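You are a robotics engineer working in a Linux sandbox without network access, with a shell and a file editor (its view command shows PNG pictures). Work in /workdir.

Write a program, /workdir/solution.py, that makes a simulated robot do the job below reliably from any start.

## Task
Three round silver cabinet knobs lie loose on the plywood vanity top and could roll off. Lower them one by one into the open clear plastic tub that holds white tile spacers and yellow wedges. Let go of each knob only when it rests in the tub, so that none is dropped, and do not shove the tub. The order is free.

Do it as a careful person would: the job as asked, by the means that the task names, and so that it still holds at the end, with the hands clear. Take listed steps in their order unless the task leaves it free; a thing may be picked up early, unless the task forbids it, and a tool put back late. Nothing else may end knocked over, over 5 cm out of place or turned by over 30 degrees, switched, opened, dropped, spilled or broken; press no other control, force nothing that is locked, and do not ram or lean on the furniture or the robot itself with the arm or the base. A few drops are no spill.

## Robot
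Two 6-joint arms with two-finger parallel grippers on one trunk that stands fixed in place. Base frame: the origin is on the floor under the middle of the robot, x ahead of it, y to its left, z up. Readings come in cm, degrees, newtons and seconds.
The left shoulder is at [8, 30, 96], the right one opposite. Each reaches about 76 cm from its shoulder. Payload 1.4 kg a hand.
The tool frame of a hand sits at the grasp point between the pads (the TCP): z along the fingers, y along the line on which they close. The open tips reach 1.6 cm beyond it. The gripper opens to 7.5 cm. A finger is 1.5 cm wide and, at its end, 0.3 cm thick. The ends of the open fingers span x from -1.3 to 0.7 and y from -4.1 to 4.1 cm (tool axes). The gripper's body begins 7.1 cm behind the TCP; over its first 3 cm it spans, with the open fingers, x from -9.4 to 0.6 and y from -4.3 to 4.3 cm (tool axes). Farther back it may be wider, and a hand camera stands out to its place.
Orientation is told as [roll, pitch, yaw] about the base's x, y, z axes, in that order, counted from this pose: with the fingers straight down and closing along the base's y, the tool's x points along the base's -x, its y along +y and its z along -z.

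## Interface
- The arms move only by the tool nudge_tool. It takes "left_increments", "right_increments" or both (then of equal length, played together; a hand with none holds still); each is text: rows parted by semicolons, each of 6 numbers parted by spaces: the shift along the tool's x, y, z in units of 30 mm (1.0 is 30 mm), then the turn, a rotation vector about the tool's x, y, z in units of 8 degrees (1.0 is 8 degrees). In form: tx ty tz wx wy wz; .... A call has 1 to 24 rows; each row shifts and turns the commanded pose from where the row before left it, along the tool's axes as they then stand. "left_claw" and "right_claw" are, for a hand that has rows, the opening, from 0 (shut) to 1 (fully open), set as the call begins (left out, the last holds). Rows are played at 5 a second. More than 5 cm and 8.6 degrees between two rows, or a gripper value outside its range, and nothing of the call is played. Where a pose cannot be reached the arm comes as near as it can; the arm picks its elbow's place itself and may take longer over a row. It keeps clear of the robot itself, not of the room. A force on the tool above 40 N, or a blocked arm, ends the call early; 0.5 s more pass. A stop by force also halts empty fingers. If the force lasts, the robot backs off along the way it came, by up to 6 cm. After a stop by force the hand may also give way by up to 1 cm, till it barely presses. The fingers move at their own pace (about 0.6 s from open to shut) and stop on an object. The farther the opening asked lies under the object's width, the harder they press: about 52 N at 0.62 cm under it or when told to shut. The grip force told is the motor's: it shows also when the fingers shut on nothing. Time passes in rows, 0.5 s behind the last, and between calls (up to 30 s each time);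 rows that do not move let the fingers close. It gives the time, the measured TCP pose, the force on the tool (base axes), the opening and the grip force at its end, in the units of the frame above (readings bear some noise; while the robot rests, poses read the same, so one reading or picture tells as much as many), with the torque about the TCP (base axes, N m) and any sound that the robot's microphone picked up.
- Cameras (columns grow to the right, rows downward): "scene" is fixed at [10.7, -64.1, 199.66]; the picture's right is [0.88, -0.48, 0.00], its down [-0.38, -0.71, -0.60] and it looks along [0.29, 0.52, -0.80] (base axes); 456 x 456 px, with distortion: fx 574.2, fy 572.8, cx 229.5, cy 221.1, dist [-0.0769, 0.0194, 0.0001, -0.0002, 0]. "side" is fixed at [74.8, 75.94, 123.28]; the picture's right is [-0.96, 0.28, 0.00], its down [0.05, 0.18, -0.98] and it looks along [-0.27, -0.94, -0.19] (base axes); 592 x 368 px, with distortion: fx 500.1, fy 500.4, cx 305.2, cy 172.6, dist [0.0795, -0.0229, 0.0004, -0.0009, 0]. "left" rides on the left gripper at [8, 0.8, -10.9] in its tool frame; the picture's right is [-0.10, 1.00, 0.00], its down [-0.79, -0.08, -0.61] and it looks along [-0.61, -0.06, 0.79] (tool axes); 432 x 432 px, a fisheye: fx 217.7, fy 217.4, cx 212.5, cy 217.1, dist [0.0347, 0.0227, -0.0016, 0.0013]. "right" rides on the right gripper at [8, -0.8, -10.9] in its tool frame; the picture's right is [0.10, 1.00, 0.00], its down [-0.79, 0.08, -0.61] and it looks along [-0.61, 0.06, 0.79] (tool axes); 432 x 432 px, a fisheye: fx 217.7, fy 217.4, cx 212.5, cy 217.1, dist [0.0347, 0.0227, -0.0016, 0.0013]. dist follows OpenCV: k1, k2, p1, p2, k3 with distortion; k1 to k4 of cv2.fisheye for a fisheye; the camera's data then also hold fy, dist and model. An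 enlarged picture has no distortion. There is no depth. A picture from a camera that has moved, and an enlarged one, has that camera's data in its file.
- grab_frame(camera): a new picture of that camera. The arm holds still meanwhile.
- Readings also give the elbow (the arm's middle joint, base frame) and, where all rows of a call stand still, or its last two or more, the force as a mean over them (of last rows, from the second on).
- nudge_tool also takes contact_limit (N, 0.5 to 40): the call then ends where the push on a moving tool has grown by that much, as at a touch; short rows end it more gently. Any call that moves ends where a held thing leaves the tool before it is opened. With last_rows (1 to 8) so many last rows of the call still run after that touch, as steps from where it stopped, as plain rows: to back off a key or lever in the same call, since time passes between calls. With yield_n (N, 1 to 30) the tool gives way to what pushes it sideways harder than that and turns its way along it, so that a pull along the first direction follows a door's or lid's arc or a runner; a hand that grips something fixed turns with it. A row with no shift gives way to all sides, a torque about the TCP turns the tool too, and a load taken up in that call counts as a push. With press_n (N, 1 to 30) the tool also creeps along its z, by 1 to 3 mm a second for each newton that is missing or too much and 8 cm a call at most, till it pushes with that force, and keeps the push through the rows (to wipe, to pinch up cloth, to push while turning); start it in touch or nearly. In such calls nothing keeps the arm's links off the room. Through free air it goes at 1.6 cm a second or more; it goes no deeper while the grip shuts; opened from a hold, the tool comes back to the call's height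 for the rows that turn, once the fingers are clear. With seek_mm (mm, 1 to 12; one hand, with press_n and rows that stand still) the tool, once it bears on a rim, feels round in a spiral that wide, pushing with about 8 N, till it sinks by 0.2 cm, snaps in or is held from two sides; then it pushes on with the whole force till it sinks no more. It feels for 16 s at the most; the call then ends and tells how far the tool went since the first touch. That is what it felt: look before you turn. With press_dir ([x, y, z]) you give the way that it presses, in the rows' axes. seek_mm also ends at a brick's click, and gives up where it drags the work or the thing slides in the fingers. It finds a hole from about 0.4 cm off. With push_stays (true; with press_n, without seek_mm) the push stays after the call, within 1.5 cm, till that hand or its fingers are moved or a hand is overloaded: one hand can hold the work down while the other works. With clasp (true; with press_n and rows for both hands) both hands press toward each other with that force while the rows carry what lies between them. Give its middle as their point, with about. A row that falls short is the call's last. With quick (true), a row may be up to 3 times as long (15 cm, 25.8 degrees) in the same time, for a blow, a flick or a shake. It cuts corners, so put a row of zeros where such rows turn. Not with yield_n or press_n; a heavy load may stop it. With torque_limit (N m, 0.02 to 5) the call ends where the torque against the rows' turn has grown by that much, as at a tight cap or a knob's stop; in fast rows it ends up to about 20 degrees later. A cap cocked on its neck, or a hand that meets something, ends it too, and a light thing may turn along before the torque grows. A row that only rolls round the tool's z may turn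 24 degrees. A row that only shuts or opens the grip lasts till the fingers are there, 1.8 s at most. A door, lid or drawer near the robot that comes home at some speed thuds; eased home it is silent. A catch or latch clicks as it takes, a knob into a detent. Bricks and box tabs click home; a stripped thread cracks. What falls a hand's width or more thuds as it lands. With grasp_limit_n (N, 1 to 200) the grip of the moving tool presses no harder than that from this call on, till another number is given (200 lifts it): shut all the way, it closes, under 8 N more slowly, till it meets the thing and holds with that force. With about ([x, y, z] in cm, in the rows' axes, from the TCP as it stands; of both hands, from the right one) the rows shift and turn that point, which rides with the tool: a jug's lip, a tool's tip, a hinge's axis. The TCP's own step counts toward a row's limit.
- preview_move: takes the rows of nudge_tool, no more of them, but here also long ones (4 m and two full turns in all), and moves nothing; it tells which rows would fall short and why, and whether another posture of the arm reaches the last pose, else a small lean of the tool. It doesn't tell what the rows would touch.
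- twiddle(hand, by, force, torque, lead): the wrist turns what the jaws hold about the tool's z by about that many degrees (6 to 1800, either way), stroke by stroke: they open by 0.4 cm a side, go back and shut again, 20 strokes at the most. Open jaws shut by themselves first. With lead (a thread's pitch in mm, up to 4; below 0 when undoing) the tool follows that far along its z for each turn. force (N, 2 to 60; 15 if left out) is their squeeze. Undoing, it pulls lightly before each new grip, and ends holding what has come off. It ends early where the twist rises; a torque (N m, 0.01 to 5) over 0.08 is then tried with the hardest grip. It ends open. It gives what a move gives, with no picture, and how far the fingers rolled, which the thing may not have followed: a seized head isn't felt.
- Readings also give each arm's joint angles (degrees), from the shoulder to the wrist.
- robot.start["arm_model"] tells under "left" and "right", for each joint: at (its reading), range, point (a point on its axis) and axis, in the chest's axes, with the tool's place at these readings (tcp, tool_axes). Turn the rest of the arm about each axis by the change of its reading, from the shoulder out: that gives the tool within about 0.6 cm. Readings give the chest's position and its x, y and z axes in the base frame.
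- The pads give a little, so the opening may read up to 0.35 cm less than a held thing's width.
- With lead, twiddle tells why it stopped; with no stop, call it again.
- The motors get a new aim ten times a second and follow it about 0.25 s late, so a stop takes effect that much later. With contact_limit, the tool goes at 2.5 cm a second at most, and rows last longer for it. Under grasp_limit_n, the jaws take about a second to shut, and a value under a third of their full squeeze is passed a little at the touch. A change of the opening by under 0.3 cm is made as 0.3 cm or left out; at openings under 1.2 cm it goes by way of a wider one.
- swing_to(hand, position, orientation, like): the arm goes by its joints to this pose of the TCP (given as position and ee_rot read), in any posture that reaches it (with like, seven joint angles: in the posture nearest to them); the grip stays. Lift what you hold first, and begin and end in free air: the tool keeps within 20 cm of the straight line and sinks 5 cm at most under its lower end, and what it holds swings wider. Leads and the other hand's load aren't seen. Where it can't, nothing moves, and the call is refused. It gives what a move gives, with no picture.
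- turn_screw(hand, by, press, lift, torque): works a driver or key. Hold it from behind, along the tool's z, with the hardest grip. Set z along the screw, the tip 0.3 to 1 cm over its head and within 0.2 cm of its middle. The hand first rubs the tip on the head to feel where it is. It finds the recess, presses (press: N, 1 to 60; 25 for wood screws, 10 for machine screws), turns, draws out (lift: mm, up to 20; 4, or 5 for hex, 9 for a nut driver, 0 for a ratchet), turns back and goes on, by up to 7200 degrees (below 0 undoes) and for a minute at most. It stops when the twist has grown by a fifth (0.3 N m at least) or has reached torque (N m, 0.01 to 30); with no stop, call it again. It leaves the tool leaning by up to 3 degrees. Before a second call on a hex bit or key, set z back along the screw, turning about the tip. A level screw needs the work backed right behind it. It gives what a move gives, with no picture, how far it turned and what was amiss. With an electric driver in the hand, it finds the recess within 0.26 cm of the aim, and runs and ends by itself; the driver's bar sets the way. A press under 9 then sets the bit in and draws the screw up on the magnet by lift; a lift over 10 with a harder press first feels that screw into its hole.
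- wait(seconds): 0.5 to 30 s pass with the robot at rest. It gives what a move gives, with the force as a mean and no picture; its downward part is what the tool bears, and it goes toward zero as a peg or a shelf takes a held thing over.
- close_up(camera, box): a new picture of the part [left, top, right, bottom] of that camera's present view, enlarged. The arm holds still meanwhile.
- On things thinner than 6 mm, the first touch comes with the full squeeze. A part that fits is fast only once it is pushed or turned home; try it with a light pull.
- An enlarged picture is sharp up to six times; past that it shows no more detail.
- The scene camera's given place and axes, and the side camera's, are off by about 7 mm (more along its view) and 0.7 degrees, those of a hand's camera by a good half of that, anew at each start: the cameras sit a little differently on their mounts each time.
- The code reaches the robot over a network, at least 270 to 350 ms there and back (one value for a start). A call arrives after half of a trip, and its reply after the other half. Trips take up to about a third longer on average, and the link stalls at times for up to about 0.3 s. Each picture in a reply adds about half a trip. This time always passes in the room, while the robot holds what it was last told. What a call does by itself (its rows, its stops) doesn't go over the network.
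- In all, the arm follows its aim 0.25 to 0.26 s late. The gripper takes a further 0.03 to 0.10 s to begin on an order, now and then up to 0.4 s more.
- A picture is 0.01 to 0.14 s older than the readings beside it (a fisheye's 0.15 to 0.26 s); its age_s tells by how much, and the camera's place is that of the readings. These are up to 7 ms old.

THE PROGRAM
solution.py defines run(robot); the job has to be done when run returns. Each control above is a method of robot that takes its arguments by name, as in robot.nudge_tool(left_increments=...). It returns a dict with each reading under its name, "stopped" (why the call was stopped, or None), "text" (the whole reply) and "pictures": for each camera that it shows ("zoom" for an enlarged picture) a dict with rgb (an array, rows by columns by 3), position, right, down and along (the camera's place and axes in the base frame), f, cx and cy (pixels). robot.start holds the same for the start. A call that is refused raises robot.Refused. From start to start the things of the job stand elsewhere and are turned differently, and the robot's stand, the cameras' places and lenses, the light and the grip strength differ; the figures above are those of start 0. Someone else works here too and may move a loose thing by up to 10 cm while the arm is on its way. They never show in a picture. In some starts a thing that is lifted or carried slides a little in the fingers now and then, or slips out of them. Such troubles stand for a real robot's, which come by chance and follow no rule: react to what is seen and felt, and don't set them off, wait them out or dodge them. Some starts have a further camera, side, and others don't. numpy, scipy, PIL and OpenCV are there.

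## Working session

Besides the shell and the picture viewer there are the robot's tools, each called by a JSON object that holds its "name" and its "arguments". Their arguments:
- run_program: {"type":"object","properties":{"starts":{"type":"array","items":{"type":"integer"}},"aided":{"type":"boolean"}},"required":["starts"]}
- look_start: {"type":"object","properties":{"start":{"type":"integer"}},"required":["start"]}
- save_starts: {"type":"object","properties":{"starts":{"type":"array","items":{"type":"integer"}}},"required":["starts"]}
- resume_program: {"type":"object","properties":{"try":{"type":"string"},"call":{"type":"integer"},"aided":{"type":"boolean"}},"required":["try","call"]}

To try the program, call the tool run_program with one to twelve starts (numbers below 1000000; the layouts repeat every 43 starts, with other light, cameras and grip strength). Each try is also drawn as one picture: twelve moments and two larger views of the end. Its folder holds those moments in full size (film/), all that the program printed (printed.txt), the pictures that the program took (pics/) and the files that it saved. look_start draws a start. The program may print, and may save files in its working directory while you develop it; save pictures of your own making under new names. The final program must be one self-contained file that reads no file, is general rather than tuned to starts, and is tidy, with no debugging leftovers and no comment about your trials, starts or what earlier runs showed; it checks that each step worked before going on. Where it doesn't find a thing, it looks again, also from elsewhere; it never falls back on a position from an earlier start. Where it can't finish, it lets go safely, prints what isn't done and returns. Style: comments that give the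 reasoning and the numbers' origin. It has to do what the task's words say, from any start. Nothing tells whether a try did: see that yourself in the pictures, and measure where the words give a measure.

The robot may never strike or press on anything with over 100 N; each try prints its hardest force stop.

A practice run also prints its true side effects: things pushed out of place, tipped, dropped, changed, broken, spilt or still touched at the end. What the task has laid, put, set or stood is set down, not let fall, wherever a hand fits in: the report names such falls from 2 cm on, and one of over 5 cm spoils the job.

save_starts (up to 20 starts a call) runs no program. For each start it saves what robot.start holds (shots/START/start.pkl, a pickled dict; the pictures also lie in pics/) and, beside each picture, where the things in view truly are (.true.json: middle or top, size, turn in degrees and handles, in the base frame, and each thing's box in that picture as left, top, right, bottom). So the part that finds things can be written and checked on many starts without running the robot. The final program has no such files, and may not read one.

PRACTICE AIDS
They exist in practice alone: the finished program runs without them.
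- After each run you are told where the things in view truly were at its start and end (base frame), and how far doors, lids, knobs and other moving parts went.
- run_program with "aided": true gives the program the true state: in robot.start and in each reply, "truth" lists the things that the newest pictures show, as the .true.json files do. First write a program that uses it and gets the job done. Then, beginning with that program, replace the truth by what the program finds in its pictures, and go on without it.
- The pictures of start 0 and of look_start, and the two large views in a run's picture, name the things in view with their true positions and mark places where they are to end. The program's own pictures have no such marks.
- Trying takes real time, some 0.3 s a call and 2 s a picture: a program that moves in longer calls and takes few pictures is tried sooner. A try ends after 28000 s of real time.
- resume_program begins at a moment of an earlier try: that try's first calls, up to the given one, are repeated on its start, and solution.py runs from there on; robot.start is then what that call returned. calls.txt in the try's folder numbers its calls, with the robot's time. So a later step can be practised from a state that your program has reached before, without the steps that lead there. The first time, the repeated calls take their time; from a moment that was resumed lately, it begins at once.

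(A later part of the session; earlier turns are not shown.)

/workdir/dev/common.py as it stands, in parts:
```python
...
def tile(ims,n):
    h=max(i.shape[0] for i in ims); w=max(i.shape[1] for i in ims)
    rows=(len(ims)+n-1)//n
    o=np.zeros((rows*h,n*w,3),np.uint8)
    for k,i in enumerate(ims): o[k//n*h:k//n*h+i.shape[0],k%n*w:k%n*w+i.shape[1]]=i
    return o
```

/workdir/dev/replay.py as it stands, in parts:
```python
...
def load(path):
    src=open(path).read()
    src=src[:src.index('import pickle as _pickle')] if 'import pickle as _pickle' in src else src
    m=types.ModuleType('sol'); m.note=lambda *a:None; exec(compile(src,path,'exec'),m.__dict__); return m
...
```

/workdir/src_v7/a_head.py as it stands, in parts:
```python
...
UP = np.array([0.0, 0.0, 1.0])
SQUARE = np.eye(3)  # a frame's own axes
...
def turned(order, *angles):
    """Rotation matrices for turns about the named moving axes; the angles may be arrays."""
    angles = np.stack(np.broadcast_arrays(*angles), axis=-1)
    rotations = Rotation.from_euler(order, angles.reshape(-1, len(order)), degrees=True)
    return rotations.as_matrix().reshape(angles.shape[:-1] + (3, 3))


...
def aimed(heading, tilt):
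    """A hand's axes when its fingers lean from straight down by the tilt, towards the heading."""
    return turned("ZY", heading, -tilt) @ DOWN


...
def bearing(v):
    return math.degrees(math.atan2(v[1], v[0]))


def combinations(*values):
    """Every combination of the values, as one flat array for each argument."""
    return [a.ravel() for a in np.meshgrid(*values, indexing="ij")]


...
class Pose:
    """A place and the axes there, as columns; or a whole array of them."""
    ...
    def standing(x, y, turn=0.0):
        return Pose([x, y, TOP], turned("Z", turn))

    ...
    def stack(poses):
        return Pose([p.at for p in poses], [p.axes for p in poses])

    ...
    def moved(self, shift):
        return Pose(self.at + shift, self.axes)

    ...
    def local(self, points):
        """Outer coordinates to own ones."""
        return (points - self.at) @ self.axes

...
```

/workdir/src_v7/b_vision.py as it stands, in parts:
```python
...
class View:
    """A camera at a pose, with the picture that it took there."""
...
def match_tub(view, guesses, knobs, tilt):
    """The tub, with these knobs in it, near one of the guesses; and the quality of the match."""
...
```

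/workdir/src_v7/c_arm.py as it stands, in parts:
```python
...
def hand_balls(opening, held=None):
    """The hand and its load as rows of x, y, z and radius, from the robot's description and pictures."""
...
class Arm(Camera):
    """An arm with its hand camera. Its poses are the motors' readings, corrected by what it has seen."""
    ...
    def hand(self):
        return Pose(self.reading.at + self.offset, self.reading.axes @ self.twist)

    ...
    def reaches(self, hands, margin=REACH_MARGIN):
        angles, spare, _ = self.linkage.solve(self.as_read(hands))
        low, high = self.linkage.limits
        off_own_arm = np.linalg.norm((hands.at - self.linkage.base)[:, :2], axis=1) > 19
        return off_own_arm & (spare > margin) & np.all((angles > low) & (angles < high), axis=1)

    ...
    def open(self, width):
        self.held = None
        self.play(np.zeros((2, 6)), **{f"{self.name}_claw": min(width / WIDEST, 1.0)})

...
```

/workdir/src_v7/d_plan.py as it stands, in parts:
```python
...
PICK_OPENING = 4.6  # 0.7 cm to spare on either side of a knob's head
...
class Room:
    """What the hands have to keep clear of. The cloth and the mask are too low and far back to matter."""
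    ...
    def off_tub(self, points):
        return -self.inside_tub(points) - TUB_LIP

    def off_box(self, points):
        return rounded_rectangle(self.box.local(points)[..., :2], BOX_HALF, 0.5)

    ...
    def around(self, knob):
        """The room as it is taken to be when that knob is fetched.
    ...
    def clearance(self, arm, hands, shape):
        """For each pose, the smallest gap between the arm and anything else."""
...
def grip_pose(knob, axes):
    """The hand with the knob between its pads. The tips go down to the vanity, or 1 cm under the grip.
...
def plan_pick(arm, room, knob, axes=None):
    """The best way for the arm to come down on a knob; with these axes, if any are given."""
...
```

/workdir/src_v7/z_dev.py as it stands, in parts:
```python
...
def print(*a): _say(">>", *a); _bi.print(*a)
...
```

```bash
cd /workdir && grep -n "def match_tub" -A32 src/b_vision.py && cat > dev/t32.py <<'E'
from lib import *
import json
def pic(n):
    f=glob.glob('/workdir/runs/055_start32/pics/%03d_*.png'%n)[0]
    p=json.load(open(f[:-3]+'json')); p['rgb']=cv2.imread(f)[...,::-1].copy(); return p
g=Pose.standing(61.2,6.5,90)
st=[]
for n in (57,60,63,66,149,152,155,157,215,219,222,225):
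    if n==149: st=[Pose([0.2,-3.6,2.3],SQUARE)]
    if n==215: st+=[Pose([0,0,2.8],SQUARE)]
    v=View(pic(n)); s,q=match_tub(v,[g],st,3)
    print(n,s.at,'%.0f'%bearing(s.axes[:,0]),np.degrees(s.axes[:2,2]).round(1),'q %.2f'%q,'cam',v.pose.at)
    if n<=66: g=s
E
cd dev && OMP_NUM_THREADS=1 python t32.py
```

```text
415:def match_tub(view, guesses, knobs, tilt):
416-    """The tub, with these knobs in it, near one of the guesses; and the quality of the match."""
417-    shape = TubShape(view, knobs)
418-
419-    def refined(start, reaches=(1.2, 0.8, 0.5, 0.3, 0.2, 0.15)):
420-        tub, on_edge = shape.fit(start, reaches, shift=2, tilt=tilt, turn=10)
421-        # Edges alone also fit one wedge further on; but then a whole wedge is left over.
422-        return tub, on_edge * shape.overlap(tub)
423-
424-    # The wedges repeat every 2.4 cm, so the fit also sets out from half and whole steps aside.
425-    steps = [(0, 0), (0, -1.2), (0, 1.2), (0, -2.4), (0, 2.4), (-1.2, 0), (1.2, 0)]
426-    fits = [refined(guess @ Pose([x, y, 0], SQUARE)) for guess in guesses for x, y in steps]
427-    return max(*fits, refined(guesses[0], (0.4, 0.3, 0.2, 0.15)), key=by_score)
428-
429-
430-def guess_tub(view, known):
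431-    """The tub roughly, by its block of wedges, in each quarter turn that is near the one known."""
432-    plan, _ = view.from_above(view.yellow(), TOP + TubShape.middle[2])
433-    tub, score = best_match(plan, TubShape.stencil)
434-    if score < 0.2:  # the wedges score 0.3 to 0.75, the yellow cloth up to 0.13
435-        return []
436-    turns = [tub @ Pose(np.zeros(3), turned("Z", turn)) for turn in (0, 90, 180, 270)]
437-    return [tub for tub in turns if known is None or tub.angle_to(known) <= 91]
438-
439-
440-def tub_stayed(view, tub):
441-    """Whether wedges show within the tub's rim and none outside it, however they are shifted or hidden."""
442-    plan, _ = view.from_above(view.yellow(), TOP + TubShape.middle[2])
443-    beyond = rounded_rectangle((GRID - tub.at[:2]) @ tub.axes[:2, :2], TUB_HALF, TUB_CORNER)
444-    area = (plan > 0.6) * CELL**2
445-    note("stayed", area[beyond < 0].sum(), area[(beyond > 0) & (beyond < 10)].sum())
446-    # They cover 85 square cm, and a move by 2.5 cm puts about 4 of them beyond the rim.
447-    return area[beyond < 0].sum() > 3 and area[(beyond > 0) & (beyond < 10)].sum() < 1.5
57 [61.76  7.48 88.42] 90 [ 1.9 -1.9] q 0.71 cam [ 41.05   9.23 101.68]
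60 [61.75  7.68 88.93] 90 [ 1.5 -1.7] q 0.76 cam [ 49.55   8.17 101.79]
63 [61.8   7.52 88.89] 90 [ 1.8 -2.2] q 0.73 cam [49.72  8.53 99.7 ]
66 [61.85  7.45 88.89] 90 [ 2.3 -2. ] q 0.75 cam [49.91  8.45 98.24]
149 [61.77  7.57 88.58] 90 [ 0.4 -3.3] q 0.64 cam [ 38.7    8.48 103.43]
152 [61.89  7.72 89.02] 90 [-0.5 -2.1] q 0.52 cam [ 46.2    7.64 103.18]
155 [61.82  7.59 88.93] 90 [ 0.9 -2.6] q 0.52 cam [ 46.45   7.67 101.2 ]
157 [61.91  7.54 88.92] 90 [ 1.3 -2.6] q 0.49 cam [46.76  7.54 99.33]
215 [62.45  8.57 88.65] 89 [ 0.3 -2. ] q 0.46 cam [ 39.67   5.21 102.75]
219 [62.3   8.48 89.  ] 89 [-1.1 -2.7] q 0.36 cam [ 48.49   7.41 101.93]
222 [62.14  8.14 88.89] 89 [ 1. -3.] q 0.37 cam [48.2   7.51 99.91]
225 [62.25  7.94 88.91] 88 [ 1.2 -2.1] q 0.43 cam [48.16  7.16 97.99]
```

```bash
cd /workdir && sed -n 1,58p src/c_arm.py && cat > dev/alley.py <<'E'
from lib import *
note=lambda *a:None
start=pickle.load(open('/workdir/shots/0/start.pkl','rb'))
class Rb: pass
rb=Rb(); rb.start=start
arms=[Arm(rb,n) for n in ('left','right')]
CASES={32:((55.0,-4.3),(61.2,6.5,90),(48.5,-14.7)),34:((57.0,-9.8),(61.5,0.7,-90),(48.5,-19.7)),22:((61.0,-12.1),(63.8,1.7,107),(53.5,-24.7))}
def mk(c,off=(0,0)):
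    k,t,b=CASES[c]; o=np.array(off)
    room=Room(); room.tub=Pose.standing(*(t[:2]+o),t[2]); room.box=Pose.standing(*(b+o),92); knob=Pose.standing(*(k+o)); room.loose=[knob]
    return room,knob
if __name__=='__main__':
  for c in CASES:
    for off in ((0,0),(0,-2)):
        room,knob=mk(c,off)
        for arm in arms:
            p=plan_pick(arm,room,knob); z=p.hand.axes[:,2]
            turn,tilt=combinations(np.arange(-90,91,2.5),np.arange(10,70,1.25))
            H=grip_pose(knob,aimed(bearing(knob.at-arm.linkage.base)+turn,tilt)); ok=arm.reaches(H)
            g=np.where(ok,room.around(knob).clearance(arm,H,hand_balls(PICK_OPENING)),-9); b=g.argmax(); zb=H.axes[b,:,2]
            print(c,off,arm.name,'score %.2f h%.0f t%.0f'%(p.score,bearing(z),np.degrees(np.arccos(-z[2]))),'| best static gap %.2f h%.0f t%.0f'%(g[b],bearing(zb),tilt[b]))
E
cd dev && OMP_NUM_THREADS=1 python alley.py
```

```text
# ---------------------------------------------------------------------------------------- arms

SOFT_GRIP = 14  # N; if the pads miss the rim, a hard squeeze would shoot the knob away
FIRM_GRIP = 38  # N; the pads' corners alone hold the rim, so a jolt must not move it
SCENE_DOUBT = 3.5  # the scene camera's 7 mm and 0.7 degrees, some 130 cm away, plus the arm's own error
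ARM_DOUBT = 1.5  # how far the arm's error changes from one posture to another
JOINT_MARGIN = 4  # degrees kept from the joints' stops
REACH_MARGIN = 0.5  # kept from full stretch, for the corrections that are still to come


class Setback(Exception):
    """A step did not work out; the job goes on from a fresh look."""


class Linkage:
    """An arm's joints in closed form: a turret, three hinges in one plane, a sideways swing and a roll."""

    JOINTS = [0, 1, 3, 4, 5, 6]  # the third of the seven that are told never moves

    def __init__(self, model, chest):
        axis, point = np.array(model["axis"]), np.array(model["point"]) + chest
        hand = Pose(chest + model["tcp"], np.transpose(model["tool_axes"])) @ Pose(TIP, SQUARE)
        wrist = point[6] + axis[6] * ((point[5] - point[6]) @ axis[6])
        ahead = np.cross(axis[1], UP)
        self.base = point[0]
        self.shoulder = (point[1] - self.base) @ ahead, point[1][2]
        self.lengths = np.linalg.norm(np.diff([point[1], point[3], point[4], wrist], axis=0), axis=1)
        self.wrist = hand.local(wrist)
        self.limits = np.array(model["range"])[self.JOINTS].T + [[JOINT_MARGIN], [-JOINT_MARGIN]]
        swing_sign = -(axis[5] @ ahead) * (hand.axes[:, 0] @ ahead)
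        self.signs = np.sign([axis[0] @ UP, 1, 1, 1, swing_sign, axis[6] @ hand.axes[:, 2]])
        self.zero = np.zeros(6)
        self.zero = np.array(model["at"])[self.JOINTS] - self.solve(Pose.stack([hand]))[0][0]

    def solve(self, hands):
        """For each pose: the joint angles, the reach to spare, and points along the forearm and wrist."""
        wrist = hands.place(self.wrist)
        x, y, z = np.moveaxis(hands.axes, -1, 0)
        ahead = unit((wrist - self.base) * [1, 1, 0])
        across = np.cross(UP, ahead)

        def along(pitch):
            return ahead * np.sin(pitch)[:, None] + UP * np.cos(pitch)[:, None]

        upper, fore, last = self.lengths
        pitch = np.arctan2(dot(z, ahead), z[:, 2]) % (2 * np.pi)
        link = along(pitch)
        hinge = wrist - last * link
        out, up = dot(hinge - self.base, ahead) - self.shoulder[0], hinge[:, 2] - self.shoulder[1]
        span = np.hypot(out, up)
        bend = np.arccos(np.clip((span**2 - upper**2 - fore**2) / (2 * upper * fore), -1, 1))
        lift = np.arctan2(out, up) - np.arctan2(fore * np.sin(bend), upper + fore * np.cos(bend))
        swing_axis = np.cross(across, link)
        swing = np.arcsin(np.clip(dot(z, across), -1, 1))
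        roll = np.arctan2(-dot(y, swing_axis), dot(x, swing_axis))
        angles = np.c_[np.arctan2(ahead[:, 1], ahead[:, 0]), lift, bend, pitch - lift - bend, swing, roll]
32 (0, 0) left score -0.20 h-13 t38 | best static gap 0.71 h-23 t39
32 (0, 0) right score -0.21 h-17 t40 | best static gap 0.73 h-20 t32
32 (0, -2) left score -0.22 h-14 t40 | best static gap 0.71 h-22 t38
32 (0, -2) right score -0.32 h-12 t25 | best static gap 0.74 h-17 t26
34 (0, 0) left score -inf h-128 t10 | best static gap 0.00 h-23 t51
34 (0, 0) right score -inf h-68 t10 | best static gap 0.15 h-13 t34
34 (0, -2) left score -inf h-129 t10 | best static gap 0.00 h-24 t52
34 (0, -2) right score -inf h-70 t10 | best static gap 0.18 h-13 t34
22 (0, 0) left score -inf h-127 t10 | best static gap -0.51 h-32 t55
22 (0, 0) right score 1.76 h3 t30 | best static gap 2.04 h1 t34
22 (0, -2) left score -inf h-129 t10 | best static gap -1.49 h-41 t59
22 (0, -2) right score 1.82 h1 t35 | best static gap 2.04 h-4 t41
```

```bash
cd /workdir/dev && cat > alley2.py <<'E'
from alley import *
def parts(room,arm,hand,shape):
    P,r=arm.balls(Pose.stack([hand]),shape); out=[]
    for name in ('tub','box'):
        rm=copy.copy(room)
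        if name=='tub': rm.box=room.box.moved(np.array([0,-100,0]))
        else: rm.tub=room.tub.moved(np.array([0,100,0]))
        gs=[]
        class A:
            def __init__(s,i): s.i=i
            def balls(s,h,sh): return P[:,s.i:s.i+1],r[s.i:s.i+1]
        gs=[rm.clearance(A(i),None,None)[0] for i in range(len(r))]
        i=int(np.argmin(gs)); out.append('%s %.2f at %s r%.1f'%(name,gs[i],hand.local(P[0,i]).round(1),r[i]))
    return out
for c in (32,34):
    room,knob=mk(c); rm=room.around(knob)
    for arm in arms:
      for op,up,rolls in ((4.6,0,[0]),(4.0,0,[0]),(2.8,1.5,[0]),(2.8,1.5,[-20,-10,0,10,20]),(0,0.5,[0]),(0,0.5,[-40,-20,0,20,40,60,90,-60,-90])):
        turn,tilt,roll=combinations(np.arange(-90,91,3.75),np.arange(10,70,2.5),rolls)
        ax=aimed(bearing(knob.at-arm.linkage.base)+turn,tilt)@turned('Z',roll)
        H=Pose(np.tile(knob.at+up*UP,(len(ax),1)),ax); ok=arm.reaches(H)
        g=np.where(ok,rm.clearance(arm,H,hand_balls(op)),-9); b=g.argmax()
        print(c,arm.name,op,up,'gap %.2f h%.0f t%.0f roll %d'%(g[b],bearing(ax[b,:,2]),tilt[b],roll[b]),*parts(rm,arm,H[b],hand_balls(op)))
E
OMP_NUM_THREADS=1 python alley2.py
```

```text
32 left 4.6 0 gap 0.71 h-20 t35 roll 0 tub 0.71 at [ -1.7   2.9 -10.2] r1.6 box 1.31 at [ -5.2  -2.9 -10.2] r1.6
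32 left 4.0 0 gap 0.84 h-20 t40 roll 0 tub 0.84 at [-5.4  3.4 -4.4] r-0.0 box 1.33 at [ -8.7  -2.9 -10.2] r1.6
32 left 2.8 1.5 gap 1.46 h-20 t38 roll 0 tub 1.48 at [-5.4  2.8 -4.4] r-0.0 box 1.46 at [ -5.2  -2.9 -10.2] r1.6
32 left 2.8 1.5 gap 1.46 h-20 t38 roll 0 tub 1.48 at [-5.4  2.8 -4.4] r-0.0 box 1.46 at [ -5.2  -2.9 -10.2] r1.6
32 left 0 0.5 gap 1.40 h-16 t40 roll 0 tub 1.53 at [ -1.7   2.9 -10.2] r1.6 box 1.40 at [ -8.7  -2.9 -10.2] r1.6
32 left 0 0.5 gap 1.44 h-54 t38 roll 90 tub 1.44 at [ 0.5 -0.  -7.2] r-0.0 box 1.45 at [-9.6  2.2 -6.5] r-0.0
32 right 4.6 0 gap 0.72 h-21 t38 roll 0 tub 0.72 at [-6.8  4.  -5.1] r-0.0 box 1.50 at [ -8.7  -2.9 -10.2] r1.6
32 right 4.0 0 gap 0.88 h-21 t40 roll 0 tub 0.88 at [ -1.7   2.9 -10.2] r1.6 box 1.32 at [ -8.7  -2.9 -10.2] r1.6
32 right 2.8 1.5 gap 1.49 h-21 t38 roll 0 tub 1.49 at [ 0.5  3.6 -7.3] r-0.0 box 1.50 at [ -8.7  -2.9 -10.2] r1.6
32 right 2.8 1.5 gap 1.49 h-21 t38 roll 0 tub 1.49 at [ 0.5  3.6 -7.3] r-0.0 box 1.50 at [ -8.7  -2.9 -10.2] r1.6
32 right 0 0.5 gap 1.38 h-17 t40 roll 0 tub 1.44 at [ -1.7   2.9 -10.2] r1.6 box 1.38 at [ -8.7  -2.9 -10.2] r1.6
32 right 0 0.5 gap 1.38 h-17 t40 roll 0 tub 1.44 at [ -1.7   2.9 -10.2] r1.6 box 1.38 at [ -8.7  -2.9 -10.2] r1.6
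34 left 4.6 0 gap 0.00 h-23 t52 roll 0 tub 0.00 at [ 0.4  3.4 -3.6] r-0.0 box 0.14 at [  7.7  -0.8 -12.9] r1.6
34 left 4.0 0 gap 0.11 h-15 t48 roll 0 tub 0.11 at [-5.4  3.4 -4.4] r-0.0 box 1.16 at [-10.8  -1.9 -18.2] r4.0
34 left 2.8 1.5 gap 0.82 h-15 t50 roll 0 tub 0.82 at [-4.5  2.5 -3.6] r-0.0 box 1.37 at [ -8.7  -2.9 -10.2] r1.6
34 left 2.8 1.5 gap 0.82 h-15 t50 roll 0 tub 0.82 at [-4.5  2.5 -3.6] r-0.0 box 1.37 at [ -8.7  -2.9 -10.2] r1.6
34 left 0 0.5 gap 0.86 h-12 t50 roll 0 tub 1.12 at [ -1.7   2.9 -10.2] r1.6 box 0.86 at [-10.7  -2.2 -18.2] r4.0
34 left 0 0.5 gap 0.86 h-12 t50 roll 0 tub 1.12 at [ -1.7   2.9 -10.2] r1.6 box 0.86 at [-10.7  -2.2 -18.2] r4.0
34 right 4.6 0 gap 0.13 h-12 t35 roll 0 tub 0.13 at [-5.4  3.7 -4.3] r-0.0 box 1.07 at [ -1.7  -2.9 -10.2] r1.6
34 right 4.0 0 gap 0.24 h-8 t35 roll 0 tub 0.24 at [-6.8  3.7 -5.1] r-0.0 box 0.75 at [ -1.7  -2.9 -10.2] r1.6
34 right 2.8 1.5 gap 0.89 h-16 t45 roll 0 tub 0.89 at [ 0.5  2.8 -4.4] r-0.0 box 1.22 at [ -5.2  -2.9 -10.2] r1.6
34 right 2.8 1.5 gap 0.89 h-16 t45 roll 0 tub 0.89 at [ 0.5  2.8 -4.4] r-0.0 box 1.22 at [ -5.2  -2.9 -10.2] r1.6
34 right 0 0.5 gap 1.08 h-12 t50 roll 0 tub 1.08 at [ -1.7   2.9 -10.2] r1.6 box 1.08 at [ -5.2  -2.9 -10.2] r1.6
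34 right 0 0.5 gap 1.08 h-12 t50 roll 0 tub 1.08 at [ -1.7   2.9 -10.2] r1.6 box 1.08 at [ -5.2  -2.9 -10.2] r1.6
```

```bash
cd /workdir/dev && cat > alley3.py <<'E'
from alley import *
room,knob=mk(34)
print('y\\x ',' '.join('%5d'%x for x in range(45,66,2)))
for y in np.arange(-8.8,-16,-1.0):
    row=[]
    for x in range(45,66,2):
        k=Pose.standing(x,y); room.loose=[k]
        if room.off_box(k.at)<1.6 or room.off_tub(k.at)<0.3: row.append('    #'); continue
        s=[plan_pick(a,room,k).score for a in arms]
        row.append('%4.1f%s'%(max(s),'LR'[int(np.argmax(s))]) if np.isfinite(max(s)) else '    .')
    print('%5.1f'%y,' '.join(row))
for c in (32,34):
    room,knob=mk(c); rm=room.around(knob)
    for op,up in ((4.6,0),(3.9,0.8),(3.6,1.2),(3.3,1.6),(3.0,2.0),(2.4,1.6)):
      out=[]
      for arm in arms:
        turn,tilt=combinations(np.arange(-90,91,3.75),np.arange(10,70,2.5))
        ax=aimed(bearing(knob.at-arm.linkage.base)+turn,tilt)
        H=Pose(np.tile(knob.at+up*UP,(len(ax),1)),ax); ok=arm.reaches(H)
        g=np.where(ok,rm.clearance(arm,H,hand_balls(op)),-9); b=g.argmax()
        out.append('%s gap %.2f h%.0f t%.0f'%(arm.name,g[b],bearing(ax[b,:,2]),tilt[b]))
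      print(c,op,up,*out)
E
OMP_NUM_THREADS=1 python alley3.py; grep -il "hull\|convex" /workdir/*.md /workdir/*.txt /workdir/dev/*.py /workdir/src*/*.py 2>/dev/null | head
```

```text
y\x     45    47    49    51    53    55    57    59    61    63    65
 -8.8  2.4L  2.3L  1.7L  1.0L -0.3R     .     .     .     .     .     .
 -9.8  2.4L  1.9L  1.2L  0.6L -0.0L -0.5R     .     .     .     .     .
-10.8  2.1L  1.6L  0.7L  0.5L -0.7L -0.6L -0.7L     . -0.6R     .     .
-11.8  1.5L  1.1L  0.5L -0.7L     .     .     .     . -0.1R -0.3R -0.4R
-12.8  1.2L  0.5L -0.2L     .     .     .     .     .  0.1R  0.1R -0.4R
-13.8     #     #     #     #     #     .     .     . -0.1R -0.2R     .
-14.8     #     #     #     #     #     .     .     .  0.1R -0.0R -0.6R
-15.8     #     #     #     #     #     .     . -0.8R  0.4R  0.2R -0.2R
32 4.6 0 left gap 0.71 h-20 t35 right gap 0.72 h-21 t38
32 3.9 0.8 left gap 1.07 h-24 t38 right gap 1.09 h-21 t35
32 3.6 1.2 left gap 1.12 h-24 t40 right gap 1.16 h-25 t40
32 3.3 1.6 left gap 1.30 h-20 t38 right gap 1.34 h-21 t38
32 3.0 2.0 left gap 1.42 h-20 t38 right gap 1.35 h-25 t45
32 2.4 1.6 left gap 1.56 h-28 t48 right gap 1.50 h-21 t38
34 4.6 0 left gap 0.00 h-23 t52 right gap 0.13 h-12 t35
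34 3.9 0.8 left gap 0.18 h-19 t48 right gap 0.32 h-16 t40
34 3.6 1.2 left gap 0.38 h-19 t50 right gap 0.47 h-16 t42
34 3.3 1.6 left gap 0.57 h-15 t50 right gap 0.74 h-12 t40
34 3.0 2.0 left gap 0.68 h-15 t50 right gap 0.80 h-12 t42
34 2.4 1.6 left gap 1.00 h-15 t50 right gap 1.07 h-16 t48
```

```bash
cd /workdir && ls && cat mk.sh && wc -l src/*.py && cat src/a_head.py
```

```text
dev
final_v6.py
final_v7.py
mk.sh
pics
runs
shots
solution.py
src
src_v1
src_v2
src_v3
src_v4
src_v5
src_v6
src_v7
start0
v
#!/bin/sh
cd /workdir/src
if [ "$1" = final ]; then cat [a-e]_*.py | grep -v '^ *note('; else cat [a-e]_*.py z_dev.py; fi > ../solution.py
python -m pyflakes ../solution.py 2>/dev/null; python -c "import ast;ast.parse(open('/workdir/solution.py').read())"; wc -l ../solution.py
  159 src/a_head.py
  480 src/b_vision.py
  270 src/c_arm.py
  265 src/d_plan.py
  535 src/e_job.py
   38 src/z_dev.py
 1747 total
"""Lower three loose cabinet knobs, one by one, into the tub of tile spacers and wedges.

The scene camera says roughly where the knobs, the tub and the tall screw box are. A planner picks
the arm, the grip and the spot in the tub that leave the most room. The hand's own camera then
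guides the fingers, because it sits on the hand and so shares the arm's errors. A knob is let go
only after the wrist has felt it touch down on the wedges, at the height where they lie.

Units: cm and degrees, in the robot's base frame.
"""

import copy
import itertools
import math
from collections import namedtuple

import cv2
import numpy as np
from scipy.ndimage import maximum_filter
from scipy.sparse.csgraph import dijkstra
from scipy.spatial.transform import Rotation

UP = np.array([0.0, 0.0, 1.0])
SQUARE = np.eye(3)  # a frame's own axes
DOWN = np.diag([-1.0, 1.0, -1.0])  # the tool's axes at ee_rot = 0
TIP = np.array([0.7, 0.0, 1.6])  # from the TCP to between the fingers' lowest corners: a hand's pose is told there
WIDEST = 7.5  # the gripper's full opening

KNOB_COUNT = 3
TOP = 89.6  # height of the vanity; the hand camera corrects the arm's idea of it at every knob
WORK_AREA = ((30.0, 80.0), (-45.0, 55.0))  # x and y of the part of the top that the arms can reach

# The things' measured shapes. A knob is a turned part: (radius, height) from its face to its stem.
KNOB_PROFILE = np.array([(1.35, 0), (1.58, 0.4), (1.38, 0.8), (0.595, 1.2), (0.595, 2.2), (0.79, 2.5)])
KNOB_MIDDLE = np.array([0.0, 0.0, 0.9])
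KNOB_RIM = np.array([0.0, 0.0, 0.4])  # the middle of its widest ring
KNOB_WAIST = np.array([0.0, 0.0, 1.25])  # halfway between its flat ends
KNOB_WIDTH = 3.16
KNOB_SLANTS = (0, 110.6, 180)  # of its axis when it rests on its face, on its side and on its stem
KNOB_RADIUS = 1.65  # of a ball about its middle that stands in for it as an obstacle
TUB_HALF = np.array([6.5, 7.25])  # inside the rim; x runs along the wedges
TUB_HEIGHT = 7.8
TUB_WALL = 0.25
TUB_LIP = 0.8  # width of the lip, wall included
TUB_DRAFT = 0.08  # the walls lean out by so much per cm
TUB_CORNER = 1.7  # radius
SPACER_TOP = 1.9  # the wedges lie on the spacers, this high over the vanity
WEDGE_HALF = np.array([4.5, 0.95])
WEDGE_ENDS = (0.25, 1.4)  # thickness at the thin and at the thick end
WEDGES = ((-0.45, -4.82, 0), (0.37, -2.4, 178), (0.0, 0.0, -2), (-0.37, 2.4, 180), (-0.25, 4.8, 1))  # x, y, turn
BOX_HALF = np.array([5.2, 4.3])  # the screw box's green lid
BOX_HEIGHT = 17.6


# ---------------------------------------------------------------------------------------- geometry


def unit(v):
    return v / np.linalg.norm(v, axis=-1, keepdims=True)


def dot(a, b):
    return np.sum(a * b, axis=-1)


def turned(order, *angles):
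    """Rotation matrices for turns about the named moving axes; the angles may be arrays."""
    angles = np.stack(np.broadcast_arrays(*angles), axis=-1)
    rotations = Rotation.from_euler(order, angles.reshape(-1, len(order)), degrees=True)
    return rotations.as_matrix().reshape(angles.shape[:-1] + (3, 3))


def spun(rotation_vector):
    return Rotation.from_rotvec(rotation_vector).as_matrix()


def aimed(heading, tilt):
    """A hand's axes when its fingers lean from straight down by the tilt, towards the heading."""
    return turned("ZY", heading, -tilt) @ DOWN


def limited(v, length):
    return v * min(1.0, length / (np.linalg.norm(v) + 1e-9))


def bearing(v):
    return math.degrees(math.atan2(v[1], v[0]))


def combinations(*values):
    """Every combination of the values, as one flat array for each argument."""
    return [a.ravel() for a in np.meshgrid(*values, indexing="ij")]


def rounded_rectangle(xy, half, radius):
    """Signed distance from a rectangle with round corners; negative inside."""
    d = np.abs(xy) - (half - radius)
    x, y = d[..., 0], d[..., 1]
    return np.hypot(np.maximum(x, 0), np.maximum(y, 0)) + np.minimum(np.maximum(x, y), 0) - radius


def way_out(distance, point, wanted):
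    """The shortest shift that takes the point at least so far from a thing, given as its distance function."""
    here = distance(point)
    return max(wanted - here, 0) * unit(distance(point + 0.01 * SQUARE) - here)


class Pose:
    """A place and the axes there, as columns; or a whole array of them."""

    def __init__(self, at, axes):
        self.at, self.axes = np.asarray(at, float), np.asarray(axes, float)

    @staticmethod
    def standing(x, y, turn=0.0):
        return Pose([x, y, TOP], turned("Z", turn))

    @staticmethod
    def stack(poses):
        return Pose([p.at for p in poses], [p.axes for p in poses])

    def __len__(self):
        return len(self.at)

    def __getitem__(self, index):
        return Pose(self.at[index], self.axes[index])

    def __matmul__(self, other):
        return Pose(self.at + (self.axes @ other.at[..., None])[..., 0], self.axes @ other.axes)

    def inverse(self):
        return Pose(-self.at @ self.axes, self.axes.T)

    def moved(self, shift):
        return Pose(self.at + shift, self.axes)

    def turned_about(self, pivot, rotation):
        return Pose(pivot + rotation @ (self.at - pivot), rotation @ self.axes)

    def place(self, points):
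        """Own coordinates to outer ones."""
        if np.ndim(points) == 1:
            return self.at + self.axes @ points
        return self.at[..., None, :] + points @ np.swapaxes(self.axes, -1, -2)

    def local(self, points):
        """Outer coordinates to own ones."""
        return (points - self.at) @ self.axes

    def towards(self, other, share):
        turn = Rotation.from_matrix(other.axes @ np.swapaxes(self.axes, -1, -2)).as_rotvec()
        return Pose(self.at + share * (other.at - self.at), spun(share * turn) @ self.axes)

    def angle_to(self, other):
        return np.degrees(np.arccos(np.clip((np.sum(self.axes * other.axes, axis=(-2, -1)) - 1) / 2, -1, 1)))

    def line_to(self, other, step, turn_step):
        """Evenly spaced poses from this one to the other, both included."""
        count = max(np.linalg.norm(other.at - self.at) / step, self.angle_to(other) / turn_step, 1)
        return self.towards(other, np.linspace(0, 1, math.ceil(count) + 1)[:, None])
```

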